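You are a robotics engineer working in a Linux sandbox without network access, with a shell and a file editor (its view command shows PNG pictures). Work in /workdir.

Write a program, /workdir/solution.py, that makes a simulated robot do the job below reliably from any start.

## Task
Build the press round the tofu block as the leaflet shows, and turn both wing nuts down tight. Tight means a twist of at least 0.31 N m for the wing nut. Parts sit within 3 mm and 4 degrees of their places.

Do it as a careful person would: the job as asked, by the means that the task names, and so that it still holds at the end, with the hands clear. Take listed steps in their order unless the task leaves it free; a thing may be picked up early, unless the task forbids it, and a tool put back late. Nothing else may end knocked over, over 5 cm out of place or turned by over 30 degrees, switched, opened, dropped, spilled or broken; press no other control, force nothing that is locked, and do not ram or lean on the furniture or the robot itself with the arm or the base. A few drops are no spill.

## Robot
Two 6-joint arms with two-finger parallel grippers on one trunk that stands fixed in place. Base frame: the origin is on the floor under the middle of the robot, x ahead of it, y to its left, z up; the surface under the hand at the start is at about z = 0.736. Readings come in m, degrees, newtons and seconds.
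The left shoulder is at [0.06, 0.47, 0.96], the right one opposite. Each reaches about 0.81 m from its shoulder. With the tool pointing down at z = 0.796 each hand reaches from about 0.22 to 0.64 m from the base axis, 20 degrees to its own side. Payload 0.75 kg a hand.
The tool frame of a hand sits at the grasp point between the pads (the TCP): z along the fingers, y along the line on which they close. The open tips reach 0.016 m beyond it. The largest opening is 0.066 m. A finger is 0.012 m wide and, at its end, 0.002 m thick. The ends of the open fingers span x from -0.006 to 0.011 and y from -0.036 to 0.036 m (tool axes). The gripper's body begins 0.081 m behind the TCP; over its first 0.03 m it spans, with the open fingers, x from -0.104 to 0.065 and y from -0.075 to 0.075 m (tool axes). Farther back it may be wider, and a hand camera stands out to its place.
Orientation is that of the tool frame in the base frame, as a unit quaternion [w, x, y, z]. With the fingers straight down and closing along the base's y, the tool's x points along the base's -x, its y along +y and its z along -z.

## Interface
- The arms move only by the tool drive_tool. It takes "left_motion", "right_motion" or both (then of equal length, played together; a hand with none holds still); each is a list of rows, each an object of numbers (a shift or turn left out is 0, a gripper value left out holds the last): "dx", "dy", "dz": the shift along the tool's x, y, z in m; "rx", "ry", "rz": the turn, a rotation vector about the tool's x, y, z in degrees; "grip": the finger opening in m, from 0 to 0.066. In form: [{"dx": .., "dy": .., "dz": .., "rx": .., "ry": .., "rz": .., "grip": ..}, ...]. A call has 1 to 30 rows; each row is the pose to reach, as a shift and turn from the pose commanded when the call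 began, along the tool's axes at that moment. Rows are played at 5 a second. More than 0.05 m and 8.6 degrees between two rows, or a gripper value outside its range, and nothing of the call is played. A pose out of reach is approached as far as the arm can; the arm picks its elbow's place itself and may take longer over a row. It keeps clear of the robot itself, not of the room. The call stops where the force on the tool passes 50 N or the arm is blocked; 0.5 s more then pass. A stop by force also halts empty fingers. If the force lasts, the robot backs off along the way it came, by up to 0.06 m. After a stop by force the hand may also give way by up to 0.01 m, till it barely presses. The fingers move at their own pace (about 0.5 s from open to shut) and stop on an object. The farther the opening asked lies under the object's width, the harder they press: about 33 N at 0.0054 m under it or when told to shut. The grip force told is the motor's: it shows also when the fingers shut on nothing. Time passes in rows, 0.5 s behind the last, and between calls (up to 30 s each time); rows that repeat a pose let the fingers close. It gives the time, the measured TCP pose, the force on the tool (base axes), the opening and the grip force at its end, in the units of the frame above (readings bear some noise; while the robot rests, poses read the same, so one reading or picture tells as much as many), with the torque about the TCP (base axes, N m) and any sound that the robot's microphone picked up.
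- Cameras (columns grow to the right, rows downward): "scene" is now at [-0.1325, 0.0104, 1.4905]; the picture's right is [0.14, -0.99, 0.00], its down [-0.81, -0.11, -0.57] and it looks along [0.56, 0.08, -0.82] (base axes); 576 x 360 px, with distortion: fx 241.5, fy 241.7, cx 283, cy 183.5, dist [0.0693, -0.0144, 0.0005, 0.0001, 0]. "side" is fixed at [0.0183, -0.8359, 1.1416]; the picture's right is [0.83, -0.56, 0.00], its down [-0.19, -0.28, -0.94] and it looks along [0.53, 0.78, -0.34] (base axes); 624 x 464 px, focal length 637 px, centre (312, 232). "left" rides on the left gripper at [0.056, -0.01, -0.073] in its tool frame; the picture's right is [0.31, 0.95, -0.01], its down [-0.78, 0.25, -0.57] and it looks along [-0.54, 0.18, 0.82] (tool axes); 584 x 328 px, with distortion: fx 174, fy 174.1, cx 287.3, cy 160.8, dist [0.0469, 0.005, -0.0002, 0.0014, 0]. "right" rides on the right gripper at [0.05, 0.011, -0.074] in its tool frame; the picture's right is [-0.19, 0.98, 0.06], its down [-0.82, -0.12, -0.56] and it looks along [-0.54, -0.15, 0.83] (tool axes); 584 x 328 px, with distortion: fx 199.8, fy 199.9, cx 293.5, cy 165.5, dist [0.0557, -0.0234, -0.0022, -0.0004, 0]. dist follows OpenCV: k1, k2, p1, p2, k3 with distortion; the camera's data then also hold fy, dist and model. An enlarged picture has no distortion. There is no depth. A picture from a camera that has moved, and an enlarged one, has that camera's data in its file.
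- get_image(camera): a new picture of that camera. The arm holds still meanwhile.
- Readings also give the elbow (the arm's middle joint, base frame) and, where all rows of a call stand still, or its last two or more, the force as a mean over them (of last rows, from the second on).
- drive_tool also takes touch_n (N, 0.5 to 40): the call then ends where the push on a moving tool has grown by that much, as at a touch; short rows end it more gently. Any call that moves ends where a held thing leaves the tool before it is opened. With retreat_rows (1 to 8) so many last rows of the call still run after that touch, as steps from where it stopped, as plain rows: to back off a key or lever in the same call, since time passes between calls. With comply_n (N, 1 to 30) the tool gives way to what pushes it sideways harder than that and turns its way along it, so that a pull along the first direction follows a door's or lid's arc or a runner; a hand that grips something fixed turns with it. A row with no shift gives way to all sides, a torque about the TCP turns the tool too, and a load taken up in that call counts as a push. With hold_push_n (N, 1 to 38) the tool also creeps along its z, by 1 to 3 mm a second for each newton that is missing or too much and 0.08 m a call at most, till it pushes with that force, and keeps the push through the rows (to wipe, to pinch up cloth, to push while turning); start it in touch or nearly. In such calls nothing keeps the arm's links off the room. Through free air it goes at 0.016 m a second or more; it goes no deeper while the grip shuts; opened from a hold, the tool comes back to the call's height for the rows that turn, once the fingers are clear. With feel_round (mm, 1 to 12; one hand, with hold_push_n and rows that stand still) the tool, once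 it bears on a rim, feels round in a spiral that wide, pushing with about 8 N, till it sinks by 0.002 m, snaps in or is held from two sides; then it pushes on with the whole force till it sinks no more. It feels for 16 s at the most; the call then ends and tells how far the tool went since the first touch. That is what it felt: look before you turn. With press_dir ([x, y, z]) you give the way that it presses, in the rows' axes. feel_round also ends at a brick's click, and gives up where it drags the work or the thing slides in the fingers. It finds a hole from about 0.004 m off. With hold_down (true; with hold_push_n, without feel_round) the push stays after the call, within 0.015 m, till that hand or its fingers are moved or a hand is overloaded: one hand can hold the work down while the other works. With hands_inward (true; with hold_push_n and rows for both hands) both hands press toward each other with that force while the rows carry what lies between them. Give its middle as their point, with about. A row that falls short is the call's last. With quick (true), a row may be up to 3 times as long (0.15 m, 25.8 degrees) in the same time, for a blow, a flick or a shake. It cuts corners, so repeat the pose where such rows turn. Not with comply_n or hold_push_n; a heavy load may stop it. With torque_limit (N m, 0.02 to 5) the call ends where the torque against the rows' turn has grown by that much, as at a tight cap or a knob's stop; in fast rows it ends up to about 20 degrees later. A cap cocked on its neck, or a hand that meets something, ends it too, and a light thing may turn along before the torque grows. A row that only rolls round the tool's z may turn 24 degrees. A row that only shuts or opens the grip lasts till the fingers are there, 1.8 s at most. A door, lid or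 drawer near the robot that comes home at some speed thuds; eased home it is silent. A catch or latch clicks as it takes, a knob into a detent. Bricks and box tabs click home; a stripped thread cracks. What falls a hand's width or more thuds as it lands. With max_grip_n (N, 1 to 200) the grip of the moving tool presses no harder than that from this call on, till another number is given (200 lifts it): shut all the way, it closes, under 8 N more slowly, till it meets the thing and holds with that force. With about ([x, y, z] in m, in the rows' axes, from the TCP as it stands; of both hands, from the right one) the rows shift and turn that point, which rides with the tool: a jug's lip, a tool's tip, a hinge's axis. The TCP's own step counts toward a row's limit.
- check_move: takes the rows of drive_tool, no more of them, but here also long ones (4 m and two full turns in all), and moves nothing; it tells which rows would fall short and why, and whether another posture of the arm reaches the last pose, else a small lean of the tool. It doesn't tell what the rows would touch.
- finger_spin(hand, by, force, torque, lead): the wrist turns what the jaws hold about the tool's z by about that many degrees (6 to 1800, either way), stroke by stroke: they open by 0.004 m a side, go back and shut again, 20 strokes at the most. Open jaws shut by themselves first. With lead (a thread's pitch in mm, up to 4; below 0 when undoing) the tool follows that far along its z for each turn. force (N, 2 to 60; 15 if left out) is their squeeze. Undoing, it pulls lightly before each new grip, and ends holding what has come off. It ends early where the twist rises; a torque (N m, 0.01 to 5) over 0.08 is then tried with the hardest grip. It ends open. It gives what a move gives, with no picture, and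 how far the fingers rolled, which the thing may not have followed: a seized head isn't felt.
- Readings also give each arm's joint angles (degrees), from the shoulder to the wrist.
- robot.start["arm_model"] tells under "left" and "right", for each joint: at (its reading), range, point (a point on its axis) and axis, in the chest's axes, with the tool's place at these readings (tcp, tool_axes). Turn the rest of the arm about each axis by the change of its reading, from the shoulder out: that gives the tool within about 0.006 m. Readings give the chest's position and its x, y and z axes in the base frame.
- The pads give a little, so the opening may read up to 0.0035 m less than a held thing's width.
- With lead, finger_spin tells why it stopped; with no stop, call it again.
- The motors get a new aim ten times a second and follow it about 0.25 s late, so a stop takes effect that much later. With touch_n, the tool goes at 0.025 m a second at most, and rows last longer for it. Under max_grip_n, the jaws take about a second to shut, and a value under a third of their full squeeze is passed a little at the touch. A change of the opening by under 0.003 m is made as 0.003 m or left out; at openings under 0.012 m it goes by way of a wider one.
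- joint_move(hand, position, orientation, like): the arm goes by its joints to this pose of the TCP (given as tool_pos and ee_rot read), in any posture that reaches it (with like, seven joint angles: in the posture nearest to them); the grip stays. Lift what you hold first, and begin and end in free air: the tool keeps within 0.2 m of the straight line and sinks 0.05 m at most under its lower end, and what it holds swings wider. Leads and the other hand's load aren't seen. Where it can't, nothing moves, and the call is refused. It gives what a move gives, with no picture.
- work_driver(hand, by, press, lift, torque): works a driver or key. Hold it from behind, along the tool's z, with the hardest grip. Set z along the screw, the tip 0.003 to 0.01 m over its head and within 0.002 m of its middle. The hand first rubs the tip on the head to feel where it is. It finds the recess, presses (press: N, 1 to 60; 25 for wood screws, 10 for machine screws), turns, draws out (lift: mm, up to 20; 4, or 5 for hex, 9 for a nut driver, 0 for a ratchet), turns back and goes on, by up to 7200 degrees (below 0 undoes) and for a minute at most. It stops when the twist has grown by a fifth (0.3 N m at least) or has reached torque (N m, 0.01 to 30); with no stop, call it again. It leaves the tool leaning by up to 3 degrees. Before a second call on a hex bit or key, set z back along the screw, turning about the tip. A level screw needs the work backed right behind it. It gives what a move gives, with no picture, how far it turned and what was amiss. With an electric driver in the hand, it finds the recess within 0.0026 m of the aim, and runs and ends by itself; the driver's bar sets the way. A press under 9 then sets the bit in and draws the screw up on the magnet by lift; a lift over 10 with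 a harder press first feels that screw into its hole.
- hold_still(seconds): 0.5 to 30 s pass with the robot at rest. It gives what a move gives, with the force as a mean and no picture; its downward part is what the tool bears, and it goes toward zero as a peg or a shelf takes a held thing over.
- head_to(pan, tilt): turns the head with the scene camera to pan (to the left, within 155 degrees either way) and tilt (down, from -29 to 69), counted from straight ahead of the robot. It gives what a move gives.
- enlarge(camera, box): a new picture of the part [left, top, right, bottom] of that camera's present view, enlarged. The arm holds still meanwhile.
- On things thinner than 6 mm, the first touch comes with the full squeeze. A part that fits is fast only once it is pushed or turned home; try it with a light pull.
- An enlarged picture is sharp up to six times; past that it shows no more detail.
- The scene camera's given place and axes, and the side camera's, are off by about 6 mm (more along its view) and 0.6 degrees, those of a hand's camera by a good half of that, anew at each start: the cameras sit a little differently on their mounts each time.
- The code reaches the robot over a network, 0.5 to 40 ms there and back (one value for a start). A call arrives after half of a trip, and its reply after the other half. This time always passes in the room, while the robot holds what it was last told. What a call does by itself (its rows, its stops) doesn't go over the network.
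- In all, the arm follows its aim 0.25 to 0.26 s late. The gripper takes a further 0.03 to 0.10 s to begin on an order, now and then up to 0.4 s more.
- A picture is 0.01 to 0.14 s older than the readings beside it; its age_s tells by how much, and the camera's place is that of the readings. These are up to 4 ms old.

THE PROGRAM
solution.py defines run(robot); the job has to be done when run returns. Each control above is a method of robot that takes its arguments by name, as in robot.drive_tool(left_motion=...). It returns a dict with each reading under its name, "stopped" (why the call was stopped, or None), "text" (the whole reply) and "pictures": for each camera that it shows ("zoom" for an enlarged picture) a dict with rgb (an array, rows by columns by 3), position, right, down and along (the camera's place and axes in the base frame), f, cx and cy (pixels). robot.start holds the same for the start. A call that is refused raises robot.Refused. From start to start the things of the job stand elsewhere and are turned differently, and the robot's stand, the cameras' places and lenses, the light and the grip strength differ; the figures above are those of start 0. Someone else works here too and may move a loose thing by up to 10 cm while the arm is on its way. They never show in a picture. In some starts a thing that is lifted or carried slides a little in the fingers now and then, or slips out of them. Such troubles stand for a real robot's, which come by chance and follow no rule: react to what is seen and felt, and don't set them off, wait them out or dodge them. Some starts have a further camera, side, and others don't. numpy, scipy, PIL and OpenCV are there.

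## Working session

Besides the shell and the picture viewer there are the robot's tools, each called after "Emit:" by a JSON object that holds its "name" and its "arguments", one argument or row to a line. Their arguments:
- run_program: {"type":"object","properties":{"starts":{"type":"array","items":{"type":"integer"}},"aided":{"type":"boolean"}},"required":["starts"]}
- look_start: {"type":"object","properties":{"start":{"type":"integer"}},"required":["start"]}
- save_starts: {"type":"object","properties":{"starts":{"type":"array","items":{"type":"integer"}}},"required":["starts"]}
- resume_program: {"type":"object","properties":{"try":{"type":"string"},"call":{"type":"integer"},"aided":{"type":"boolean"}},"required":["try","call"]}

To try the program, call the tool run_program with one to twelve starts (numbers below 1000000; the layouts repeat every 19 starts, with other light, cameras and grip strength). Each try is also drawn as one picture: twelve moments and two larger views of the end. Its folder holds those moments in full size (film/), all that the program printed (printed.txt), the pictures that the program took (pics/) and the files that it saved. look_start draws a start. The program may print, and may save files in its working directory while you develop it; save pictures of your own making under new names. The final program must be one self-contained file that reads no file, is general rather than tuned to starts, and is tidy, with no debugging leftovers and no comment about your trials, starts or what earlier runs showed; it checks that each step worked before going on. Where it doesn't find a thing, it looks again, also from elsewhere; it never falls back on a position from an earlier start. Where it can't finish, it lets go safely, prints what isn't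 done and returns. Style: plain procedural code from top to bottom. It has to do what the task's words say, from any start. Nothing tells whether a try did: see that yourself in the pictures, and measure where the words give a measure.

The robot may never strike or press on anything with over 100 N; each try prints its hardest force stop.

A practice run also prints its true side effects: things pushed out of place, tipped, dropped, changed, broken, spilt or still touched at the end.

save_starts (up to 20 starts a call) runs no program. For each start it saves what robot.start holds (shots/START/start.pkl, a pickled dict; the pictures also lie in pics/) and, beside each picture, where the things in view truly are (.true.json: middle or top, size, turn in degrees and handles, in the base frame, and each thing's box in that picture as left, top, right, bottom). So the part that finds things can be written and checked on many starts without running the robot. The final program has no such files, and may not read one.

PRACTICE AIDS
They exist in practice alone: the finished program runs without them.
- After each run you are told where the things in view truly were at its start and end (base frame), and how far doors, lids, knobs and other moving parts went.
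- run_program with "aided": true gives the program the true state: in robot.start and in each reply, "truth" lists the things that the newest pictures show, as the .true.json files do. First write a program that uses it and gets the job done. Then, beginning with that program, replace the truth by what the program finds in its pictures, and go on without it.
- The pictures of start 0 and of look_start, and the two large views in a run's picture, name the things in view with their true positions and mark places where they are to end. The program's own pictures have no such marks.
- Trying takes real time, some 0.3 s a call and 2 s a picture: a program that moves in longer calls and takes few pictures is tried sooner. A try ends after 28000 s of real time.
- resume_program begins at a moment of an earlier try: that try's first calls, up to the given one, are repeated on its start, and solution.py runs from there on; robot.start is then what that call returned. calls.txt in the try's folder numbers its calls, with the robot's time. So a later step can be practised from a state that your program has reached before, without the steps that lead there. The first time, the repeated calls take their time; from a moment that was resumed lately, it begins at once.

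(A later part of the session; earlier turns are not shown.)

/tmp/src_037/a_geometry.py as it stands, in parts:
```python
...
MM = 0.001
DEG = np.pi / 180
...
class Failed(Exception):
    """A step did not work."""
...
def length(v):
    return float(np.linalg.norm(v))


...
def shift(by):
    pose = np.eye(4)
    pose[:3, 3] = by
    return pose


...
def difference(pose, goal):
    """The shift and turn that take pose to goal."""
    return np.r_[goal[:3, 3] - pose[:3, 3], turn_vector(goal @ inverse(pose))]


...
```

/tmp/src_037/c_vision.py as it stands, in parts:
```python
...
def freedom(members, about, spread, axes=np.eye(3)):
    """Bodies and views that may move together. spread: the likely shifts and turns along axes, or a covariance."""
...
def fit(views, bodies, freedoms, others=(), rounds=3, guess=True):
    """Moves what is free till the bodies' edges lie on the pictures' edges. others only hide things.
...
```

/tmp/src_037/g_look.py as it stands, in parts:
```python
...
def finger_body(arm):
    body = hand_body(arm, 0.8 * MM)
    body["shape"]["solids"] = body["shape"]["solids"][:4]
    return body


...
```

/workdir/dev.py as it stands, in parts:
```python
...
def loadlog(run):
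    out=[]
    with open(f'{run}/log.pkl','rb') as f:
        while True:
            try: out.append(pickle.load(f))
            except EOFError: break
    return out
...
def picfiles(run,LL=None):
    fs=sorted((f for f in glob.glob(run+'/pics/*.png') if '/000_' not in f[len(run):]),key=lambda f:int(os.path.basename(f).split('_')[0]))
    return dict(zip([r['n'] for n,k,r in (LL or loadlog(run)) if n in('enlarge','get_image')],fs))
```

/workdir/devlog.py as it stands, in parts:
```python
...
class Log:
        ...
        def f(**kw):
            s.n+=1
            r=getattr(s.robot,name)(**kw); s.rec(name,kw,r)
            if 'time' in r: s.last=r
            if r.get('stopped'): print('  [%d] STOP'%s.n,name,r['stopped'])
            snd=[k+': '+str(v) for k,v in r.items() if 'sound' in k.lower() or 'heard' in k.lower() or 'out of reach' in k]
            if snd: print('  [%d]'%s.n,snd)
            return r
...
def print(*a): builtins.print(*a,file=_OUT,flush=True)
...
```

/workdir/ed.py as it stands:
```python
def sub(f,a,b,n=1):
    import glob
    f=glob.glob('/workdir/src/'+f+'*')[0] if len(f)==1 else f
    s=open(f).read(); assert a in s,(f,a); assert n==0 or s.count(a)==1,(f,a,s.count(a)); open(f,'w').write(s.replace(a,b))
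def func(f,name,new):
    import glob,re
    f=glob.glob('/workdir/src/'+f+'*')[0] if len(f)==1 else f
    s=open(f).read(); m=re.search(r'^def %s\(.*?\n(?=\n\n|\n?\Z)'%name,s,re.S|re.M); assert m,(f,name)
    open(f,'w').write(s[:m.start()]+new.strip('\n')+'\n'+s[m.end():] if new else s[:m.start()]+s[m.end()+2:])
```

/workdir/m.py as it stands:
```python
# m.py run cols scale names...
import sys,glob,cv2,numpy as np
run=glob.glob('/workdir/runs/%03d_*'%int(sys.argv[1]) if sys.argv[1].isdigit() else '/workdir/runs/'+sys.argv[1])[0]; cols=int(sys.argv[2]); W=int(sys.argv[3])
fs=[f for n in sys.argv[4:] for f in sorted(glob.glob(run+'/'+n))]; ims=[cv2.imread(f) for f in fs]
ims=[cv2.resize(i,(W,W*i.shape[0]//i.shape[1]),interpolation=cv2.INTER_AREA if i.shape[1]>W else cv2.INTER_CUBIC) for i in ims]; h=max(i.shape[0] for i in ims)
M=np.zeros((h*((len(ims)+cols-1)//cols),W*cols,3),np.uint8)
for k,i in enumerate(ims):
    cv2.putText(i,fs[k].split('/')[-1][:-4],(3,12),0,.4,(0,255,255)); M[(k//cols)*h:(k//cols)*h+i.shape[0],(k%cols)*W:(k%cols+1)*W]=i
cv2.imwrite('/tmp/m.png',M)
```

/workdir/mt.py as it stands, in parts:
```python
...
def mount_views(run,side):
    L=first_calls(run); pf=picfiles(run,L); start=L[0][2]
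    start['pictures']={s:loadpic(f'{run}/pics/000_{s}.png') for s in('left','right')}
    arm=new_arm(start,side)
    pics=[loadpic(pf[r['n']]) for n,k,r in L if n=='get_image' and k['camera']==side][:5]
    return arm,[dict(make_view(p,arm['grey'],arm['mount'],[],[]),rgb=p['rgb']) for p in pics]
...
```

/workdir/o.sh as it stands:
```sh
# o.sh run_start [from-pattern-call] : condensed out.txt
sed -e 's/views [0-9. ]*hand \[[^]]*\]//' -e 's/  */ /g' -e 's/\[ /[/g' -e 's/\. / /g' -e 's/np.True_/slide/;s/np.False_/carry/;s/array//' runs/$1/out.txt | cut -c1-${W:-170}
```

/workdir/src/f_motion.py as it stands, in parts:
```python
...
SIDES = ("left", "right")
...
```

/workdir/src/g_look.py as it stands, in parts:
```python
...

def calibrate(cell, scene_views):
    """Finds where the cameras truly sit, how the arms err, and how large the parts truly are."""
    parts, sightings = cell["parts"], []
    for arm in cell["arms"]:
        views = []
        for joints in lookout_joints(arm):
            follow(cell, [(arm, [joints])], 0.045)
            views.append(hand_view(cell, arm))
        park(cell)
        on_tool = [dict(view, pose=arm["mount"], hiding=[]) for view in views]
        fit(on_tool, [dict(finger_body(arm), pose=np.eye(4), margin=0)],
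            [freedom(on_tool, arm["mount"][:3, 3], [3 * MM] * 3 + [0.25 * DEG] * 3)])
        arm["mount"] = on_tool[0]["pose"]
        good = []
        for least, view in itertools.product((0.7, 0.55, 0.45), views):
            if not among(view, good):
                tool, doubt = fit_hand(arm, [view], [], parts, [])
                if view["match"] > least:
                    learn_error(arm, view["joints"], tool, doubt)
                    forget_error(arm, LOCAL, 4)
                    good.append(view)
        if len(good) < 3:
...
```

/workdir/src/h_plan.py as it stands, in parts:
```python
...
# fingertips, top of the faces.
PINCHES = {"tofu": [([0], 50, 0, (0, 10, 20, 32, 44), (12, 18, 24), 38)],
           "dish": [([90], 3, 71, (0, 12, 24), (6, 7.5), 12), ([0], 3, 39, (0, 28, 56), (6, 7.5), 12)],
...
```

```bash
cd /workdir && sed -n '/^def make_view/,/^def [a-l,n-z]/p;/^def edge_candidates/,/^def freedom/p' src/c_vision.py; cat > /tmp/mt2.py <<'E'
from mt import *
import time
seen=set()
for run in sorted(glob.glob('runs/'+sys.argv[1]),reverse=True):
    st=run.split('start')[1]
    if st in seen or not os.path.exists(run+'/log.pkl'): continue
    for side in SIDES:
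        try: arm,vs=mount_views(run,side)
        except Exception as e: break
        if len(vs)<5: break
        seen.add(st)
        res=[]; t=time.time()
        for far in (0,-8,8,-4,4):
            body=dict(finger_body(arm),pose=np.eye(4),margin=0)
            for v in vs: v['pose']=arm['mount']@shift(Z*far*MM)
            fit(vs,[body],[freedom(vs,arm['mount'][:3,3],[3*MM]*3+[0.25*DEG]*3)])
            res.append((body['match'],difference(arm['mount'],vs[0]['pose'])/np.r_[[MM]*3,[DEG]*3]))
        b=max(res,key=lambda r:r[0])
        print(run[5:],side[0],b[1],'along %.1f'%(b[1][:3]@arm['mount'][:3,2]),' '.join('%.2f/%.1f'%(m,length((d-b[1])[:3])) for m,d in res),'<<<' if length((res[0][1]-b[1])[:3])>1.5 else '',flush=True)
E
PYTHONPATH=$PYTHONPATH:/workdir timeout 550 python /tmp/mt2.py '03[4-8]*' > /tmp/mt2.txt 2>&1; wc -l /tmp/mt2.txt; sed 's/  */ /g' /tmp/mt2.txt | head -24; grep '<<<' /tmp/mt2.txt
```

```text
def make_view(picture, grey, pose, hiding, parts):
    """A picture with maps of how well each pixel suits each paint. hiding are the robot's own bodies in it."""
    rgb, view = undistorted(picture, pose)
    rgb = rgb / grey
    rgb /= colour_cast(rgb, view, hiding + parts)
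    red, green, blue = cv2.split(rgb)
    light = 0.3 * red + 0.55 * green + 0.15 * blue
    tones = cv2.merge([light, 0.7 * (red - blue), 1.2 * (green - (red + blue) / 2)])
    red, green, blue = cv2.split(cv2.GaussianBlur(rgb, (0, 0), 0.8))
    warmth = (red - blue) / (red + 0.05)
    wood = ramp(warmth, 0.2, 0.33)
    white = np.maximum(ramp(warmth, 0.04, 0.1) * ramp(red, 0.7, 1.1), ramp(light, 1.25, 1.5)) * ramp(warmth, 0.42, 0.3)
    leaf = ramp((green - red) / (green + 0.08), 0.1, 0.25) * ramp((green - blue) / (green + 0.08), -0.03, 0.04)
    plain = 1 - np.maximum(np.maximum(wood, leaf), 0.6 * white)
    cool, black = ramp(warmth, 0.02, -0.06), ramp(red, 0.95, 0.6) * (1 - wood)
    paints = np.stack([plain, wood, white, leaf, cool, black, np.full_like(red, 0.8)], -1)
    return dict(view, tones=tones, paints=paints, hiding=hiding)


def in_picture(view, pixels, depth):
def edge_candidates(view, samples, reach):
    """For each sample the offsets of the likeliest edges along its normal, and how good they look."""
    step = 0.5 if reach.max() < 12 else 1.0
    half = int((reach.max() + 4) / step)
    offsets = np.arange(-half, half + 1) * step
    normal = samples["normal"][:, None]
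    spots = samples["pixel"][:, None] + offsets[:, None] * normal
    tones = sum(read_at(view["tones"], spots + k * normal[..., ::-1] * [1, -1]) for k in (-1.5, 0, 1.5)) / 3
    slope = gaussian_filter1d(tones, 0.8 / step, axis=1, order=1) / step
    strength = np.linalg.norm(slope, axis=2)
    contrast = 3 * strength / (tones[..., 0] + 0.3)
    paints = read_at(view["paints"], spots)
    rows = np.arange(len(spots))
    inside = np.roll(paints[rows, :, samples["paint"]], int(2 / step), 1)
    outside = np.roll(paints[rows, :, samples["behind"]], -int(3 / step), 1)
    quality = contrast ** 2 / (contrast ** 2 + 0.1 ** 2) * (0.15 + 0.85 * inside) * (0.3 + 0.7 * outside)
    before, after = np.roll(strength, 1, 1), np.roll(strength, -1, 1)
    quality *= (strength > before) & (strength >= after) & (abs(offsets) <= reach[:, None])
    places = offsets + step * 0.5 * (before - after) / np.minimum(before + after - 2 * strength, -1e-9)
    best = np.argsort(-quality, 1)[:, :4]
    quality = np.take_along_axis(quality, best, 1)
    return np.where(quality > 0, np.take_along_axis(places, best, 1), 0), quality


def freedom(members, about, spread, axes=np.eye(3)):
70 /tmp/mt2.txt
038_start172 l [ 1.6 -2.6 -4.5 -0.1 0.1 0.1] along -4.8 0.82/0.0 0.82/0.1 0.82/0.0 0.82/0.1 0.82/0.0 
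038_start172 r [ 4.9 -2.4 -4.4 0. -0. 0.2] along -5.8 0.81/0.0 0.81/0.1 0.73/19.2 0.81/0.1 0.82/0.0 
038_start171 l [ 0.5 -3.1 -0.4 0. 0.1 -0.3] along -0.9 0.88/0.0 0.88/0.0 0.88/0.0 0.88/0.0 0.88/0.0 
038_start171 r [-2.6 -3.5 2. 0.1 -0.1 -0.2] along 3.6 0.75/0.0 0.75/0.0 0.75/0.0 0.75/0.0 0.75/0.0 
038_start160 l [ 0.8 0.9 2.7 0. 0. -0.3] along 1.9 0.91/0.0 0.91/0.0 0.91/0.1 0.91/0.0 0.91/0.1 
038_start160 r [ 2.6 2.2 -6.3 0.1 0. 0. ] along -6.9 0.77/6.4 0.80/0.0 0.78/6.4 0.80/0.0 0.77/6.4 <<<
038_start159 l [ 3.9 -0.5 -1.1 0.1 0.2 -0.4] along -3.2 0.88/0.0 0.88/0.0 0.88/0.0 0.88/0.0 0.88/0.0 
038_start159 r [-3.9 -2.4 3.4 0.1 -0.1 0.2] along 5.4 0.83/0.0 0.83/0.0 0.83/0.0 0.83/0.0 0.83/0.0 
038_start158 l [ 4.3 -0.2 -2.2 0. 0. -0.3] along -4.1 0.87/0.0 0.87/0.1 0.87/0.0 0.87/0.0 0.87/0.0 
038_start158 r [-3.4 -0.6 1.2 0.1 -0.1 0.3] along 3.0 0.82/0.0 0.82/0.0 0.82/0.1 0.82/0.0 0.82/0.1 
038_start157 l [ 0.2 -5.1 -1.9 -0. 0.1 -0.3] along -2.7 0.89/0.0 0.89/0.0 0.80/6.4 0.89/0.0 0.89/0.0 
038_start157 r [-0.2 -1. -3.4 0.2 0.1 -0.2] along -2.5 0.88/0.0 0.88/0.1 0.88/0.0 0.88/0.1 0.88/0.0 
038_start156 l [ 1.7 -5.2 -1.3 -0. -0.1 -0.2] along -2.9 0.87/0.0 0.87/0.1 0.87/0.0 0.87/0.1 0.87/0.0 
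038_start156 r [-4.6 0.9 1.1 0. -0.2 -0.1] along 3.2 0.87/0.0 0.87/0.1 0.87/0.0 0.87/0.1 0.87/0.0 
038_start155 l [ 0.4 -0.6 0.6 0.1 0.1 -0.4] along 0.2 0.86/0.0 0.86/0.0 0.86/0.0 0.86/0.0 0.86/0.0 
038_start155 r [-2. -0.7 3.8 -0. -0. 0.3] along 4.4 0.90/0.0 0.90/0.0 0.90/0.0 0.90/0.0 0.90/0.0 
038_start154 l [-3.5 -0.6 7.6 -0.1 -0.1 -0.1] along 7.9 0.88/0.0 0.69/5.4 0.88/0.0 0.88/0.1 0.88/0.0 
038_start154 r [-1.9 0.7 0.4 -0. 0.2 0.3] along 1.4 0.87/0.0 0.87/0.0 0.87/0.0 0.87/0.0 0.87/0.0 
038_start153 l [ 3.4 -4.3 -2.8 0.1 0.1 -0.2] along -4.7 0.86/0.1 0.86/0.1 0.86/0.0 0.86/0.1 0.86/0.0 
038_start153 r [-0.9 -1.5 3.4 0.1 -0. 0.1] along 3.4 0.81/0.0 0.81/0.1 0.81/0.0 0.81/0.1 0.81/0.0 
038_start152 l [-0.7 1.4 -3.4 -0.2 0.3 -0.1] along -1.9 0.91/0.0 0.91/0.0 0.92/0.0 0.92/0.0 0.92/0.0 
038_start152 r [-7.1 -2.8 4.2 0. -0.3 0.3] along 7.7 0.85/0.0 0.49/14.9 0.85/0.0 0.85/0.1 0.85/0.0 
038_start138 l [-0.7 -1.7 -1. 0. 0.2 -0.1] along -0.6 0.90/0.0 0.90/0.0 0.90/0.0 0.90/0.0 0.90/0.0 
038_start138 r [-2.9 -0.2 -0.2 0.1 0. -0. ] along 1.7 0.91/0.0 0.91/0.1 0.91/0.0 0.91/0.1 0.91/0.0 
038_start160 r [ 2.6  2.2 -6.3  0.1  0.   0. ] along -6.9 0.77/6.4 0.80/0.0 0.78/6.4 0.80/0.0 0.77/6.4 <<<
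```

```bash
cd /workdir && cat > /tmp/mt3.py <<'E'
from mt import *
seen=set()
for run in sorted(glob.glob('runs/'+sys.argv[1]),reverse=True):
    st=run.split('start')[1]
    if st in seen or not os.path.exists(run+'/log.pkl'): continue
    for side in SIDES:
        try: arm,vs=mount_views(run,side)
        except Exception as e: break
        if len(vs)<5: break
        seen.add(st)
        res=[]
        ws=[dict(v,tones=np.maximum(v['tones'],np.float32([0.5,-9,-9]))) for v in vs]
        for far,us in ((0,ws),(-7,ws),(7,ws),(0,vs)):
            body=dict(finger_body(arm),pose=np.eye(4),margin=0)
            for v in us: v['pose']=arm['mount']@shift(Z*far*MM)
            fit(us,[body],[freedom(us,arm['mount'][:3,3],[3*MM]*3+[0.25*DEG]*3)])
            res.append((body['match'],difference(arm['mount'],us[0]['pose'])/np.r_[[MM]*3,[DEG]*3]))
        b=max(res[:3],key=lambda r:r[0])
        print(run[5:],side[0],b[1],'along %.1f'%(b[1][:3]@arm['mount'][:3,2]),' '.join('%.2f/%.1f'%(m,length((d-b[1])[:3])) for m,d in res),'<<<' if max(length((r[1]-b[1])[:3]) for r in res)>0.7 else '',flush=True)
E
(PYTHONPATH=$PYTHONPATH:/workdir timeout 550 python /tmp/mt3.py '02[0-9]*' > /tmp/mt4.txt 2>&1 &) ; PYTHONPATH=$PYTHONPATH:/workdir timeout 550 python /tmp/mt3.py '03[0-8]*' > /tmp/mt3.txt 2>&1; wc -l /tmp/mt3.txt /tmp/mt4.txt; sed 's/  */ /g' /tmp/mt3.txt | head -6; cat /tmp/mt3.txt /tmp/mt4.txt | grep '<<<' | sed 's/  */ /g' | head -40;  cat /tmp/mt3.txt /tmp/mt4.txt | grep -o 'along [-0-9.]* [0-9.]*' | awk '{print $3}' | sort | head -5
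```

```text
  108 /tmp/mt3.txt
   60 /tmp/mt4.txt
  168 total
038_start172 l [ 1.8 -2.6 -5.3 -0.1 0.1 0.2] along -5.5 0.66/0.0 0.66/0.0 0.66/0.0 0.82/0.8 <<<
038_start172 r [ 5. -2.4 -5. 0. 0. 0.2] along -6.3 0.70/0.1 0.70/0.0 0.70/0.1 0.81/0.6 
038_start171 l [ 0.6 -3.1 -0.6 0.1 0.1 -0.2] along -1.1 0.76/0.0 0.77/0.0 0.76/0.0 0.88/0.2 
038_start171 r [-2.5 -3.4 1.6 0.1 -0.1 -0.2] along 3.2 0.64/0.0 0.64/0.0 0.64/0.0 0.75/0.4 
038_start160 l [ 0.9 0.9 2.3 0. 0. -0.2] along 1.5 0.76/0.0 0.76/0.0 0.76/0.0 0.91/0.5 
038_start160 r [ 2.7 2.3 -6.8 0.1 0. 0. ] along -7.4 0.69/0.0 0.69/0.1 0.68/0.1 0.77/6.9 <<<
038_start172 l [ 1.8 -2.6 -5.3 -0.1 0.1 0.2] along -5.5 0.66/0.0 0.66/0.0 0.66/0.0 0.82/0.8 <<<
038_start160 r [ 2.7 2.3 -6.8 0.1 0. 0. ] along -7.4 0.69/0.0 0.69/0.1 0.68/0.1 0.77/6.9 <<<
037_start58 r [-2.2 -1.3 -3.2 -0. -0.2 0.5] along -0.8 0.71/0.0 0.71/0.1 0.71/0.0 0.84/0.8 <<<
035_start118 r [-2. -4.7 7.3 0. 0. 0.2] along 7.4 0.78/0.0 0.42/11.5 0.77/0.0 0.84/0.2 <<<
035_start102 l [ 5.3 -1.8 -5.8 -0.1 0. 0.1] along -7.9 0.77/0.1 0.77/0.0 0.77/0.1 0.92/0.8 <<<
033_start103 r [-9. 1.5 0.8 0.2 -0.1 -0.1] along 5.3 0.76/0.0 0.23/12.8 0.76/0.0 0.85/0.2 <<<
029_start62 l [-0.3 -1.2 7.8 0.1 0.1 -0.3] along 6.4 0.77/0.0 0.56/6.5 0.77/0.0 0.93/0.2 <<<
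029_start58 r [-2.2 -1.3 -3.1 0. -0.2 0.5] along -0.8 0.71/0.1 0.71/0.1 0.71/0.0 0.84/0.8 <<<
028_start38 r [-6.2 3.1 5.3 -0. -0.1 0. ] along 7.2 0.77/0.0 0.56/6.2 0.77/0.0 0.86/0.2 <<<
0.60
0.60
0.64
0.65
0.66
```

```bash
cd /workdir && cat > /tmp/e.py <<'E'
from ed import *
sub('g','''        on_tool = [dict(view, pose=arm["mount"], hiding=[]) for view in views]
        fit(on_tool, [dict(finger_body(arm), pose=np.eye(4), margin=0)],
            [freedom(on_tool, arm["mount"][:3, 3], [3 * MM] * 3 + [0.25 * DEG] * 3)])
        arm["mount"] = on_tool[0]["pose"]
''','''        find_mount(arm, views)
''')
sub('g','''def calibrate(cell, scene_views):''','''def find_mount(arm, views):
    """Finds where the hand's camera truly sits by the outline of the fingers; their dark inner edges are evened out."""
    darkest = np.float32([0.48, -np.inf, -np.inf])
    on_tool = [dict(view, pose=arm["mount"], hiding=[], tones=np.maximum(view["tones"], darkest)) for view in views]
    fingers = dict(finger_body(arm), pose=np.eye(4), margin=0)
    fit(on_tool, [fingers], [freedom(on_tool, arm["mount"][:3, 3], [3.5 * MM] * 3 + [0.25 * DEG] * 3)])
    if fingers["match"] < 0.35:
        raise Failed(f"the {arm['side']} hand's camera does not show its fingers")
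    arm["mount"] = on_tool[0]["pose"]


def calibrate(cell, scene_views):''')
sub('h','(12, 18, 24), 38)]','(12, 15, 22), 38)]')
E
PYTHONPATH=$PYTHONPATH:/workdir python /tmp/e.py; grep -n Trouble runs/038_start154/out.txt; n=$(grep -n Trouble runs/038_start154/out.txt | head -1 | cut -d: -f1); W=160 ./o.sh 038_start154 | sed -n "$((n-48)),$((n+45))p"
```

```text
288:Trouble: the narrow side has left its place.
348:Trouble: no narrow side is found where a hand can take it.
494:Trouble: the narrow side has left its place.
574:Trouble: no narrow side is found where a hand can take it.
946:Trouble: stopped in row 8 (right hand): the held thing left the tool; the commanded pose is now the measured one.
1436:built 15 real 4102 Trouble: the narrow side has left its place. Trouble: no narrow side is found where a hand can take it. Trouble: the narrow side has left its place. Trouble: no narrow side is found where a hand can take it. Trouble: stopped in row 8 (right hand): the held thing left the tool;  The press is built and both nuts are tight.
 centre [1.1 0 0.2 -0.4 0.5 0.2] 1.5
 centre [-0.3 0.1 0.7 -0.4 0.9 -0 ] 0.8
 centre [0.2 -0.3 1.2 -0.4 0.9 -0 ] 0.5
 opened 19.0
 [324] look narrow side m 0.88/182 moved [1.8 0.1 -1.9 0.5 -1.2 0.1]
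 PLACED narrow side [1.4 -0.7 0 0 -0.4 -0.1]
 DOUBT narrow side 0.5529557503882297 65
 INSPECT t 1.00 [-0.8 -0.1 0.3] ns 0.70 [1.2 -0.7 -0.2] ns 1.00 [0.3 0.1 0 ] wd 0.96 [0.2 -0.5 -0.3]
PLAN wide end 1.1 right at [45 0 25.] tilt 0 lean 0 w12 o38 
 [330] look wide end m 0.98/139 moved [-0.1 -0.2 0 0 0 -0.1]
 centre [1.8 0.3 -0 -0.4 -0.2 0.1] 1.9
 centre [0.8 -0 0 -0.5 0.1 0.1] 0.8
 sink 4.7 [-3.2 -0.6 2.8 -0.7 1 0 ]
 sink 1.9 [-1.7 -0.4 1.3 -0.5 0.6 0.1]
 sink -0.3 [-1.9 -0.5 -1.2 -0.6 0.6 0.1]
 centre [-1.9 -0.5 -1.2 -0.6 0.6 0.1] 2.2
 centre [0.7 -0.7 -1.3 -0.6 -0.1 0.2] 1.1
 pick miss [-0.7 0.7 1.3 0.6 0.1 -0.2] opening 10.3 of 11.538142039676094
 [341] look wide end m 0.96/141 moved [0.4 0.2 -0.2 0.2 -0.3 -0 ]
 aim (67, 0, 22, 90) 0.0
 [344] look wide end m 0.94/56 moved [0.1 -0 -0.1 0.1 0.1 0.1]
 centre [1.2 1 1.8 0.2 -0.2 0.3] 2.1
 centre [0.7 0.1 1.2 -0 -0 0.1] 0.8
 [348] look wide end m 0.94/56 moved [0.1 -0 0 -0 -0.1 0 ]
 centre [0.4 0.5 0.9 0.2 -0.2 0.1] 0.9
 centre [-0.3 -0.4 0.2 0.1 -0.1 0.1] 0.3
 sink 20.2 [-0.3 -0.7 20 -0.2 0 0.1]
 sink 18.0 [-0.2 -0.4 18.4 -0.2 0 0.1]
 sink 15.8 [-0.1 0 15.9 -0.2 -0 0.1]
 sink 13.6 [0.2 0.5 14.1 -0 -0.1 0.1]
 sink 11.4 [-1.3 -1.5 9.4 -0.7 0.4 -0.2]
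 sink 8.1 [0.4 0.1 7.2 -0.2 -0.1 -0.1]
 sink 5.9 [0.2 0.4 5 -0.2 -0 -0.2]
 centre [0.9 0.8 5 -0.2 -0 -0.9] 1.2
 sink 2.8 [-0.6 -0.3 2.1 -0.6 0.4 -0 ]
 sink 0.6 [-0.4 -0.3 0.3 -0.7 0.4 -0.1]
 [361] look wide end m 0.85/51 moved [0.1 -0.1 0.1 -0.7 -0.3 0.1]
 [361] look wide end m 0.86/45 moved [-0.7 0.2 -1 1.4 1.1 0.9]
 [361] look wide end m 0.41/17 moved [0.6 1.5 2.4 1.1 -0.9 0.7]
 [361] look wide end m 0.56/43 moved [8.9 0.7 -3.7 0.8 -5.6 -0.7]
 centre [-0.3 -0.4 0.3 -1.3 0.2 0 ] 1.4
 centre [0.7 0.7 0.3 -1 -0.2 -0 ] 0.8
 opened 36.5
 [367] look wide end m 0.95/42 moved [1 0.9 0.7 1.2 0.4 -0.2]
 PLACED wide end [1.4 1.2 1.2 0.1 0.2 -0.2]
 TRUE yaw -90.0 t 0.0 ns 1.2 ns 2.0 we 1.4 we 1.9
 checkpoint 368
 DOUBT narrow side 0.46831443955938284 55
Trouble: the narrow side has left its place.
 review
 near narrow side 0.71/175 [381.6 -44.3 29.4] [-90.3 0.7 57.5]
 [387] NEAR narrow side [404 16 745.6] False
 near narrow side 0.75/220 [382 -44.6 30.7] [89.5 -0.1 -1 ]
 [400] NEAR narrow side [324 8 745.6] False
 near narrow side 0.70/61 [795 -151.2 9.6] [84.9 0 0 ]
 [411] NEAR narrow side [364 -120 741.8] False
 near narrow side 0.57/50 [797.1 -211.7 9.6] [85.7 0 0 ]
 [437] NEAR narrow side [720 132 741.8] False
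 near narrow side 0.40/207 [801.6 -30.3 9.6] [60.4 0 0 ]
 [449] NEAR narrow side [700 -204 741.8] False
 near narrow side 0.95/94 [661.4 101.5 6.2] [-96.3 0.2 80.3]
 [462] NEAR narrow side [644 108 745.6] False
 near narrow side 0.67/24 [796.3 236.1 9.6] [71.6 0 0 ]
 [487] NEAR narrow side [744 -144 741.8] False
 near narrow side 0.28/269 [830.2 -148 9.6] [172 0 0.]
 [499] NEAR narrow side [832 -92 741.8] False
 near narrow side 0.47/121 [788 -196.4 9.6] [87 0 0.]
 [512] NEAR narrow side [776 36 741.8] False
 near wide end 0.89/443 [348.5 20.2 40.4] [-0.5 0 -0.1]
 [526] NEAR wide end [356 8 755.2] True
CLEAR wide end 1.1 right at [45 0 25.] tilt 0 lean 0 w12 o38
 [531] look wide end m 0.91/164 moved [0 0.1 0 0 0 0.1]
 centre [0.2 -0 -0.2 -0.2 -0.3 -0.1] 0.4
 sink 2.5 [-1.3 -0.8 1.9 -0.8 0.5 0 ]
 sink 0.3 [-0.9 -0.4 0.2 -0.7 0.4 0 ]
 centre [-0.9 -0.4 0.2 -0.7 0.4 0 ] 1.2
 pick miss [0.9 0.4 -0.2 0.7 -0.4 -0 ] opening 10.8 of 11.538142039676094
 [539] look wide end m 0.95/109 moved [0.3 -0.3 -0.2 0 -0.2 -0.1]
 spot 2.666697086388556 True [355 -200 0.] [-0.6 0 0 ]
 [542] look wide end m 0.97/130 moved [-0.2 0 0.2 -0.1 -0.4 0 ]
 centre [1.4 0.6 0.7 0 -0.2 0 ] 1.6
 sink 6.4 [-0.1 -0.8 6.4 -0.4 0.3 0 ]
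 sink 4.2 [-0.7 -1.1 3.8 -0.5 0.5 0 ]
 sink 2.0 [-0.8 -1.3 0.4 -0.5 0.5 0 ]
 sink -0.3 [-0.4 -1 0.2 -0.5 0.4 0 ]
 sink -2.5 [-0.2 -0.6 0.1 -0.4 0.3 0 ]
 sink -4.7 [0.8 0.1 0 -0.2 0.1 0 ]
 opened 36.7
CLEAR wide end 1.1 left at [-45 0 25.] tilt 0 lean 0 w12 o38
 [556] look wide end m 0.97/116 moved [0.6 -0.2 -0.7 0 -0.9 0 ]
 centre [-0.5 0.4 -1.1 0.1 0.3 -0.1] 0.8
 sink 3.3 [-0.8 -0.6 3.9 0 0.3 -0.1]
 sink 1.1 [-0.5 -0.3 0.9 0.1 0.2 0.3]
 centre [-0.5 -0.3 0.9 0.1 0.2 0.3] 0.7
```

```bash
cd /workdir && W=140 ./o.sh 038_start154 | grep -E 'TRUE|INSPECT|DOUBT|ADJUST|PLAN|Trouble|CLEAR|checkp' | head -62; cat > pc.py <<'E'
# pc.py run cols width call... : montage of the first scene zoom at or after each call
from dev import *
import sys,subprocess
run='runs/'+sys.argv[1]; L=loadlog(run); f=picfiles(run,L)
sc=[r['n'] for n,k,r in L if n=='enlarge' and k['camera']=='scene']
names=[f[int(c[1:]) if c[0]=='=' else min(s for s in sc if s>=int(c))][len(run)+1:] for c in sys.argv[4:]]
subprocess.run(['python','m.py']+sys.argv[1:4]+names)
E
PYTHONPATH=$PYTHONPATH:/workdir python pc.py 038_start154 2 700 296 325 369 400
```

```text
 TRUE yaw -90.0
 checkpoint 35
 TRUE yaw -90.0
 checkpoint 53
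 INSPECT
PLAN dish 3.3 right at [-72 24 6.] tilt 7 lean -12 w3 o13 (slide, ([-80.3, -23.3, 0 , 0 , 0 , 0 ]))
PLAN tofu 0.0 right at [0 0 12.] tilt 12 lean 0 w48 o66 
 TRUE yaw -90.0 t 0.0
 checkpoint 117
 INSPECT t 0.97 [-0.4 -0.2 0.3]
PLAN narrow side 0.8 left at [-76 0 12.] tilt -0 lean -12 w11 o19 
 TRUE yaw -90.0 t 0.0 ns 0.7
 checkpoint 158
 DOUBT narrow side 0.6354664310790792 79
 INSPECT t 0.97 [-0.4 -0.2 0.3] ns 0.70 [0.7 -0.3 0.3]
PLAN narrow side 1.9 left at [76 -0 13.] tilt -0 lean -24 w11 o19 
 TRUE yaw -90.0 t 0.0 ns 0.7 ns 0.4
 checkpoint 204
 DOUBT narrow side 0.636327546155697 79
 INSPECT t 1.00 [-0.7 -0.1 0.3] ns 0.70 [0.7 -0.3 0.3] ns 1.00 [-0 -0.5 0.3]
PLAN wide end 1.1 right at [45 0 25.] tilt 0 lean 0 w12 o38 
 TRUE yaw -90.0 t 0.0 ns 1.2 ns 1.1 we 1.1
 checkpoint 251
 DOUBT narrow side 0.5284813571986339 66
 INSPECT t 1.00 [-0.8 -0.1 0.3] ns 0.70 [1.1 0.4 0.4] ns 1.00 [0.4 0.6 0.2] wd 0.98 [0.7 0.4 -0.3]
ADJUST narrow side 0.8 left at [-76 0 12.] tilt -0 lean -12 w11 o19
 DOUBT narrow side 0.5449557264335843 65
 INSPECT t 1.00 [-0.8 -0.1 0.3] ns 0.70 [1.1 -2.1 -0.3] ns 1.00 [0.3 0.4 0 ] wd 0.95 [0.3 -1.1 -1.8]
ADJUST narrow side 0.8 left at [-76 0 12.] tilt -0 lean -12 w11 o19
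 DOUBT narrow side 0.6461973182752124 64
 INSPECT t 1.00 [-0.8 -0.1 0.3] ns 0.70 [1.6 -0.7 0.4] ns 1.00 [0.5 0.1 0.2] wd 0.97 [1.2 -0.4 -0.1]
ADJUST narrow side 0.8 left at [-76 0 12.] tilt -0 lean -12 w11 o19
 DOUBT narrow side 0.5529557503882297 65
 INSPECT t 1.00 [-0.8 -0.1 0.3] ns 0.70 [1.2 -0.7 -0.2] ns 1.00 [0.3 0.1 0 ] wd 0.96 [0.2 -0.5 -0.3]
PLAN wide end 1.1 right at [45 0 25.] tilt 0 lean 0 w12 o38 
 TRUE yaw -90.0 t 0.0 ns 1.2 ns 2.0 we 1.4 we 1.9
 checkpoint 368
 DOUBT narrow side 0.46831443955938284 55
Trouble: the narrow side has left its place.
CLEAR wide end 1.1 right at [45 0 25.] tilt 0 lean 0 w12 o38
CLEAR wide end 1.1 left at [-45 0 25.] tilt 0 lean 0 w12 o38
 INSPECT t 0.99 [-0.7 -0.1 0.2] ns 1.00 [-0.5 0.2 -0.5]
Trouble: no narrow side is found where a hand can take it.
CLEAR narrow side 0.8 right at [-76 0 12.] tilt 0 lean 12 w11 o19
 INSPECT t 0.99 [-0.8 -0.1 0.3] ns 1.00 [-0.4 0.3 -0.5]
PLAN narrow side 0.9 right at [-76 0 12.] tilt 0 lean 12 w11 o19 
 TRUE yaw -90.0 t 0.0 ns 0.7 ns 1.2
 checkpoint 699
 DOUBT narrow side 0.6847161449888485 79
 INSPECT t 0.99 [-0.7 -0.1 0.2] ns 1.00 [-0.4 0.3 -0.5] ns 0.70 [0.3 -0.3 0.4]
PLAN wide end 1.1 right at [45 0 25.] tilt 0 lean 0 w12 o38 
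 TRUE yaw -90.0 t 0.0 ns 0.4 ns 0.7 we 0.4
 checkpoint 751
 DOUBT narrow side 0.6380679249970725 64
 INSPECT t 0.99 [-0.7 -0.1 0.2] ns 1.00 [-0.6 -0 -0.3] ns 0.70 [-0.3 -0.1 -0.2] wd 0.96 [-0.3 -0.2 -0 ]
PLAN wide end 1.1 left at [-45 0 25.] tilt 0 lean 0 w12 o38 
 TRUE yaw -90.0 t 0.0 ns 1.2 ns 0.7 we 0.4 we 0.6
 checkpoint 797
 DOUBT narrow side 0.49016050673504835 54
Trouble: the narrow side has left its place.
CLEAR wide end 1.1 left at [45 0 25.] tilt 0 lean 0 w12 o38
CLEAR wide end 1.1 right at [45 0 25.] tilt 0 lean 0 w12 o38
```

View /tmp/m.png

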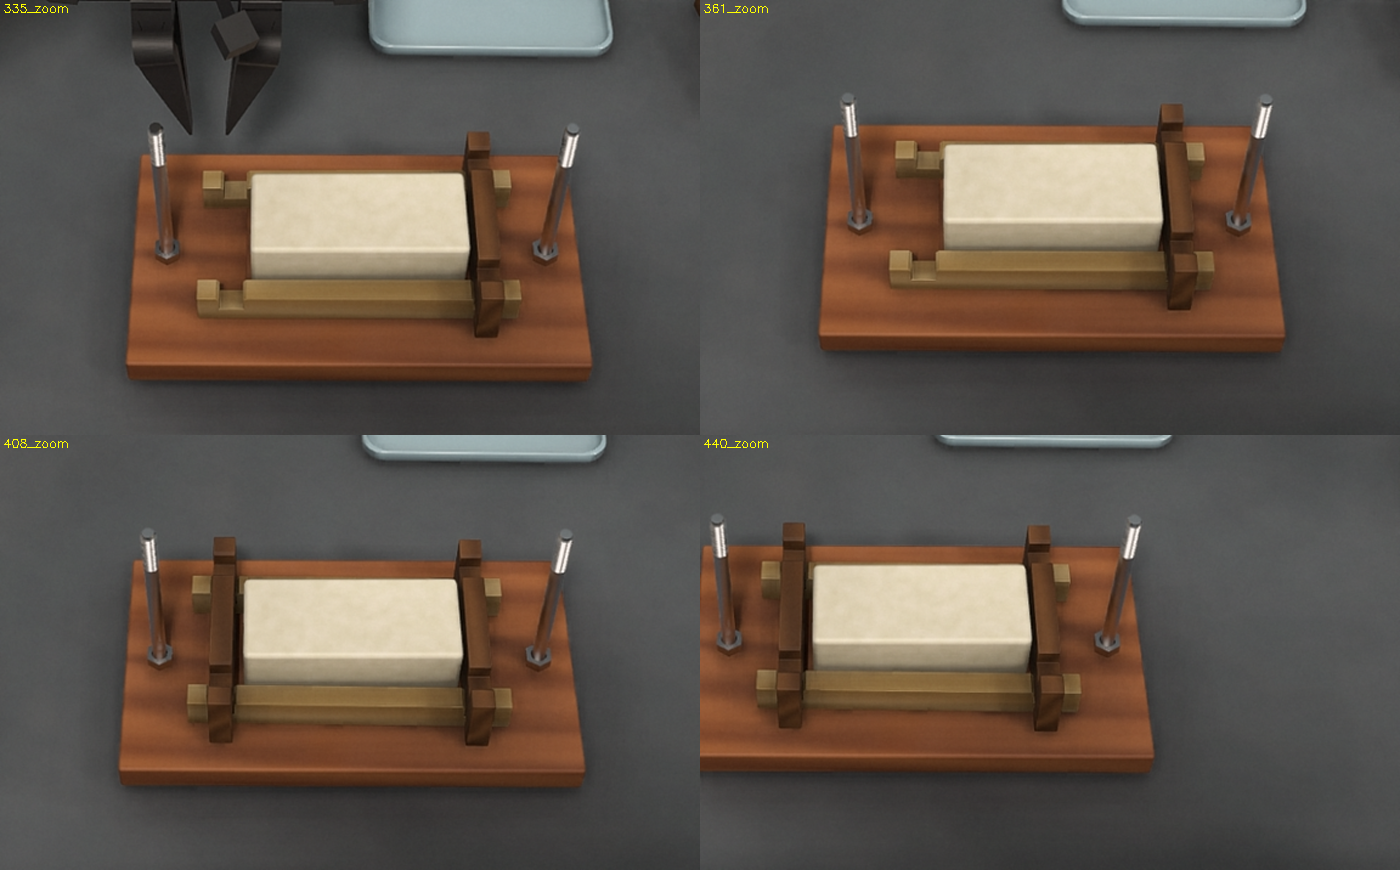

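```bash
cd /workdir && sed -n '/^def in_picture/,/^def read_at/p' src/c_vision.py | head -110; sed -n '/^def refit(/,$p' src/g_look.py; grep -h DOUBT runs/03[5-8]*/out.txt | awk '{printf "%s %s %.1f\n",$2,($3 ~ /^[a-z]/)?$3:"",($3 ~ /^[a-z]/)?$4:$3}' | sort | uniq -c
```

```text
def in_picture(view, pixels, depth):
    height, width = view["valid"].shape
    columns = np.clip(pixels[..., 0], 0, width - 1).astype(int)
    rows = np.clip(pixels[..., 1], 0, height - 1).astype(int)
    return view["valid"][rows, columns] & (depth > 0.02)


def read_at(image, pixels):
def refit(cell, views, members, far, angle):
    """Fits parts that slide together, widening the search where needed. Tells whether the first of them was there."""
    lead, before = members[0], [part["pose"] for part in members]
    best = dict(match=0.7, poses=before)
    for factor in wider_and_wider(members):
        fit(views, members, [freedom(members, lead["pose"][:3, 3], factor * np.r_[far, far, 0, 0, 0, angle])],
            [part for part in cell["parts"] if not among(part, members)])
        if lead["match"] > best["match"] + 0.05 or lead["seen"] < 8:
            best = dict(match=lead["match"], poses=[part["pose"] for part in members])
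        set_poses(members, before)
        if best["match"] > 0.9:
            break
    set_poses(members, best["poses"])
    lead["match"] = best["match"]
    return best["poses"] is not before


def refit_press(cell, views):
    """Fits the press as a whole and, if that suits it badly, base and frame apart. Tells whether it was there."""
    if refit(cell, views, press_parts(cell), 2 * MM, 1.5 * DEG) and cell["base"]["match"] > 0.85:
        return True
    print('  BASE APART', cell["base"]["match"])
    if frame_parts(cell):
        refit(cell, views, frame_parts(cell)[::-1], 2 * MM, 1.5 * DEG)
    return refit(cell, views, [cell["base"]], 2 * MM, 1.5 * DEG)


def find_press_again(cell, views):
    base, press = cell["base"], press_parts(cell)
    for found in search(views, base["shape"], 0, loose_parts(cell), 4):
        motion = turned_like(found["pose"], base["pose"]) @ inverse(base["pose"])
        set_poses(press, [motion @ part["pose"] for part in press])
        if refit_press(cell, views):
            return
    raise Failed("the base was not found")


def viewpoints(cell, arm, spot, count):
    """Joints for poses, well apart, in which the hand points at the spot from some way off and has a free view."""
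    poses = pinch_poses(spot, *combinations(range(0, 360, 30), (20, 38, 55), [0], (0, 90, 180, 270))) @ shift(-Z * 0.2)
    hidden = first_hits(spot, (poses @ arm["mount"])[:, :3, 3], cell["parts"])[0] < 1
    costs = hand_costs(arm, poses, OPEN, obstacles(cell), 0.03) + 2 * poses[:, 2, 2] + 5 * hidden
    costs[poses[:, 0, 3] - HAND * poses[:, 0, 2] < 0.2] = np.inf
    chosen = []
    while len(chosen) < count and np.isfinite(costs.min()):
        chosen.append(poses[costs.argmin()])
        costs += 6 * ramp(np.linalg.norm((poses - chosen[-1])[:, :3, 3], axis=1), 0.2, 0)
    return [joints_for(arm, pose) for pose in chosen]


def views_round(cell, arm, spot, radius, count):
    """Views of all within the radius of that spot, by the hand's camera from so many sides."""
    park(cell, arm)
    arm["grip"], views = OPEN, []
    for joints in viewpoints(cell, arm, spot, count):
        travel(cell, arm, joints)
        view = hand_view(cell, arm)
        tool, doubt = fit_hand(arm, [view], [], cell["parts"], [])
        if view["match"] > 0.7:
            learn_error(arm, arm["joints"], tool, doubt)
        views.append(hand_view(cell, arm, spot + ring_ways(8) * radius))
    return views


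def sweep_views(cell, arm):
    """Views by the hand's camera that cover its side of the table."""
    side = np.sign(arm["shoulder"][1])
    return [view for x, y in ((0.52, 0.06), (0.62, 0.35), (0.38, 0.48), (0.34, 0.2))
            for view in views_round(cell, arm, np.r_[x, side * y, TABLE + 0.01], 0.25, 1)]


def with_changes(cell, view):
    return dict(view, changed=changed_pixels(view, cell["press view"])) if "press view" in cell else view


def likely_spots(cell, shape, views, checked):
    """Up to three new points on the table where the views seem to show this shape, standing or lying.

    Far ones count less, since the leaflet there has pictures of the parts.
    """
    guesses = [guess for view in views for roll in (0, 90 * DEG)
               for guess in level_guesses(view, shape, 0, roll, cell["parts"])]
    spots = []
    for _, pose in sorted(guesses, key=lambda guess: 0.4 * ramp(guess[1][0, 3], 0.74, 0.79) - guess[0]):
        spot = centre_of(dict(shape=shape, pose=pose))
        if all(length(spot - other) > 0.7 * shape["span"] + 0.015 for other in spots + checked):
            spots.append(spot)
    return spots[:3]


def plainest_pose(kind, shape, pose):
    """Of the poses that look alike, the most upright one; a collar's x is level."""
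    if kind in REVERSIBLE and pose[2, 2] < 0:
        pose = pose @ turn(X * np.pi, Z * shape["top"] / 2)
    if kind == "collar":
        pose = pose @ turn(Z * np.arctan2(-pose[2, 0], pose[2, 1]))
    standing = level_pose(np.r_[centre_of(dict(shape=shape, pose=pose))[:2], TABLE], yaw_of(pose))
    return standing if abs(carry_points(standing - pose, shape["corners"])).max() < 2 * MM else pose


def find_near(cell, kind, spot):
    """Looks at that spot from several sides for a part that may lie anyhow. Tells whether it was there."""
    shape, known = cell["shapes"][kind], cell["parts"]
    radius = shape["span"] + 0.05
    park(cell)
    views = [with_changes(cell, scene_view(cell, spot + ring_ways(8) * radius))]
    views += views_round(cell, cell["arms"][int(spot[1] < 0)], spot, radius, 3)
    found = tumbled_search(views, shape, spot, known) + search(views, shape, standing_height(kind), known, 3)
    for part in sorted(found, key=lambda part: -part["merit"]):
        print('  near', kind, '%.2f/%d' % (part["match"], part["seen"]), (centre_of(part) - Z * TABLE) / MM, Rotation.from_matrix(part["pose"][:3, :3]).as_euler('ZYX') / DEG) if part["merit"] == max(p["merit"] for p in found) else None
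        if part["match"] > 0.75 and part["seen"] > 30 and gaps(shape, [part["pose"]], known)[0] > -4 * MM:
            cell["parts"].append(dict(part, kind=kind, pose=plainest_pose(kind, shape, part["pose"])))
            return True
    return False


def find_lost(cell, kind):
    """Looks for a part with the head's camera, and then with each hand's."""
    checked = []
    for arm in [None] + cell["arms"]:
        park(cell)
        views = sweep_views(cell, arm) if arm else [with_changes(cell, view) for view in table_views(cell)]
        spots = likely_spots(cell, cell["shapes"][kind], views, checked)
        if any(find_near(cell, kind, spot) for spot in spots):
            break
        checked += spots
    park(cell)


def review(cell):
    """Looks over the table with the arms away, and finds again whatever is not where it was thought to be."""
    park(cell)
    views, press = table_views(cell), press_parts(cell)
    if not refit_press(cell, views):
        find_press_again(cell, views)
    loose = loose_parts(cell)
    before = [part["pose"] for part in loose]
    cell["parts"] = press + [part for part in loose_parts(cell)
                             if refit(cell, views, [part], 3 * MM, 3 * DEG) or part["kind"] == "dish"]
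    print('  review', *['%s %.2f %s%s' % (p['kind'], p['match'], (difference(b, p['pose']) / U6)[[0, 1, 5]], '' if among(p, cell['parts']) else ' LOST') for p, b in zip(loose, before) if p['match'] < .88 or length(difference(b, p['pose'])[:3]) > 1.5 * MM])
    dish_known = parts_of(cell, "tofu") and parts_of(cell, "dish")
    for kind in missing_kinds(cell):
        find_lost(cell, kind)
    if parts_of(cell, "tofu") and not dish_known:
        find_dish(cell)


      1 narrow end 0.5
      2 narrow side 0.3
      1 narrow side 0.4
      4 narrow side 0.5
     26 narrow side 0.6
     28 narrow side 0.7
     23 narrow side 0.8
      2 plate  0.7
      2 plate  0.8
      1 wide end 0.2
      2 wide end 0.8
```

```bash
cd /workdir && sed -n '/^def read_at/,/^def edge_cand/p' src/c_vision.py; grep -n -A28 '^def first_hits' src/*.py | cut -d- -f3- | head -0; grep  DOUBT runs/03[5-8]*/out.txt | awk '{printf "%s %s %s %.2f %s\n",$1,$3,$4,$5,$6}' | sed 's/runs.//;s/.out.txt//' | awk '{a[$1]=a[$1]" "$4"/"$5} END{for(k in a) print k,a[k]}' | sort; cat s.py
```

```text
def read_at(image, pixels):
    spots = pixels.reshape(len(pixels), -1, 2).astype(np.float32)
    values = cv2.remap(image, spots, None, cv2.INTER_LINEAR, borderMode=cv2.BORDER_REPLICATE)
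    return values.reshape(pixels.shape[:-1] + image.shape[2:])


# ---------------------------------------------------------------- fitting shapes to edges

def first_hits(eye, points, bodies):
    """Where the rays from eye through points first meet a body (1 is at the point), and the paint there."""
    reach = np.full(len(points), np.inf)
    paint = np.full(len(points), PLAIN)
    ways = unit(points - eye)
    for body in bodies:
        axes = body["pose"][:3, :3]
        start = (eye - body["pose"][:3, 3]) @ axes
        for solid in body["shape"]["solids"]:
            to_middle = axes @ (solid["middle"] - start)
            grown = body.get("margin", 0) - solid["skin"]
            span = solid["span"] + 2 * body.get("margin", 0)
            near = np.flatnonzero(to_middle @ to_middle - (ways @ to_middle) ** 2 < span ** 2)
            if not len(near):
                continue
            outside = solid["planes"][:, :3] @ start + solid["planes"][:, 3] - grown
            rate = (points[near] - eye) @ (axes @ solid["planes"][:, :3].T)
            crossing = -outside / np.where(abs(rate) < 1e-12, 1e-12, rate)
            enter = np.where(rate < 0, crossing, 0).max(1)
            leave = np.where(rate >= 0, crossing, np.inf).min(1)
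            hit = (enter < leave) & (enter < reach[near]) & (enter > 0)
            reach[near[hit]] = enter[hit]
            paint[near[hit]] = solid["paint"]
    return reach, paint


def visible_samples(view, bodies, others, spacing):
    """Points on those edges of the bodies that the view shows, about so many pixels apart."""
    eye = view["pose"][:3, 3]
    found = []
    for number, body in enumerate(bodies):
        shape = body["shape"]
        sight = unit(shape["core"] - carry_points(inverse(body["pose"]), eye))
        facing1, facing2 = -(sight * shape["face1"]).sum(1), -(sight * shape["face2"]).sum(1)
        bisector = shape["face1"] + shape["face2"]
        flank = ~bisector.any(1)
        across = np.cross(shape["along"], sight)
        slant = np.linalg.norm(across, axis=1)
        across = unit(across) * np.where((across * bisector).sum(1) < 0, -1, 1)[:, None]
        crease = np.minimum(facing1, facing2) > 0.02
        local = shape["core"] + shape["radius"][:, None] * np.where(crease[:, None], unit(bisector), across)
        points = carry_points(body["pose"], local)
        pixels, depth = project(view, points)
        density = view["f"] / np.maximum(depth, 0.02) * MM
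        stride = np.clip(np.round(spacing / (density * slant + 1e-6)), 1, 14).astype(int)
        keep = (flank | (np.maximum(facing1, facing2) > 0.02)) & (slant > 0.25) & (shape["step"] % stride == 0)
        keep = np.flatnonzero(keep & in_picture(view, pixels, depth))
        way, out = (project(view, carry_points(body["pose"], local[keep] + 1e-5 * v[keep]))[0] - pixels[keep]
                    for v in (shape["along"], across))
        normal = unit(way)[:, ::-1] * [1, -1]
        normal *= np.where((normal * out).sum(1) < 0, -1, 1)[:, None]
        found.append(dict(body=np.full(len(keep), number), local=local[keep], point=points[keep], pixel=pixels[keep],
                          normal=normal, density=density[keep], crease=crease[keep], paint=shape["paint"][keep],
                          trust=shape["trust"][keep], line=shape["line"][keep] + 1000 * number,
                          out=across[keep] @ body["pose"][:3, :3].T))
    samples = {name: np.concatenate([one[name] for one in found]) for name in found[0]}
    count = len(samples["point"])
    beside = samples["point"] + samples["out"] * (2.5 * MM / samples["density"])[:, None]
    reach, paint = first_hits(eye, np.concatenate([samples["point"], beside]), bodies + others)
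    distance = np.linalg.norm(samples["point"] - eye, axis=1)
    samples["behind"] = np.where(samples["crease"], samples["paint"], paint[count:])
    clear = (1 - reach[:count]) * distance < 0.5 * MM
    return {name: values[clear] for name, values in samples.items()}


def edge_candidates(view, samples, reach):
035_start118:  0.75/91
035_start133:  0.75/105 0.74/102 0.66/91 0.60/80 0.61/79
035_start134:  0.78/52
035_start135:  0.71/108 0.73/109 0.73/109 0.72/93 0.72/81 0.64/78
035_start137:  0.80/73 0.73/61
035_start138:  0.76/104 0.70/87
035_start139:  0.74/88 0.71/78
035_start140:  0.60/78 0.60/78 0.60/78 0.60/80 0.78/102 0.78/98 0.78/101 0.76/100
035_start141:  0.75/101 0.70/109 0.69/109 0.67/93 0.63/71 0.62/79
035_start96:  0.74/74 0.63/73 0.69/78 0.47/93
036_start135:  124.00/
038_start138:  0.73/102 0.74/70 0.58/75 0.56/78 0.80/76 80.00/ 80.00/ 79.00/
038_start152:  0.80/86 0.79/98 0.79/98 0.80/97
038_start153:  0.71/81 0.77/52 0.80/51
038_start154:  0.64/79 0.64/79 0.53/66 0.54/65 0.65/64 0.55/65 0.47/55 0.68/79 0.64/64 0.49/54 0.63/79 0.69/78 0.65/66 0.55/57 0.56/57
038_start155:  0.77/69
038_start156:  0.59/71 0.59/78
038_start157:  0.79/65 0.76/55 0.75/55 0.76/55 0.77/55 0.77/55 0.76/55 0.73/80 0.78/81
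038_start160:  0.38/94 0.24/95 0.26/105 0.26/188
038_start171:  0.66/91 0.58/75 0.59/80 0.76/103
038_start172:  0.74/73 0.71/78 0.63/68 0.57/53
T0=time.time(); _do_step=do_step; _run=run
def do_step(cell,*a):
    if time.time()-T0>5400: raise RuntimeError("dev time")
    _do_step(cell,*a); save(cell)
def run(robot):
    import traceback
    ROB[0]=Log(robot)
    try: _run(ROB[0]); truth(CELL[0],say)
    except Exception as e: print(traceback.format_exc()); say('EXC',repr(e)[:200])
    T=[l for l in open('out.txt') if l.startswith(('Trouble','Not done','The press'))]
    say('built',len(CELL[0]['built']),'real %.0f'%(time.time()-T0),*[l.strip()[:70] for l in T[-7:]])
```

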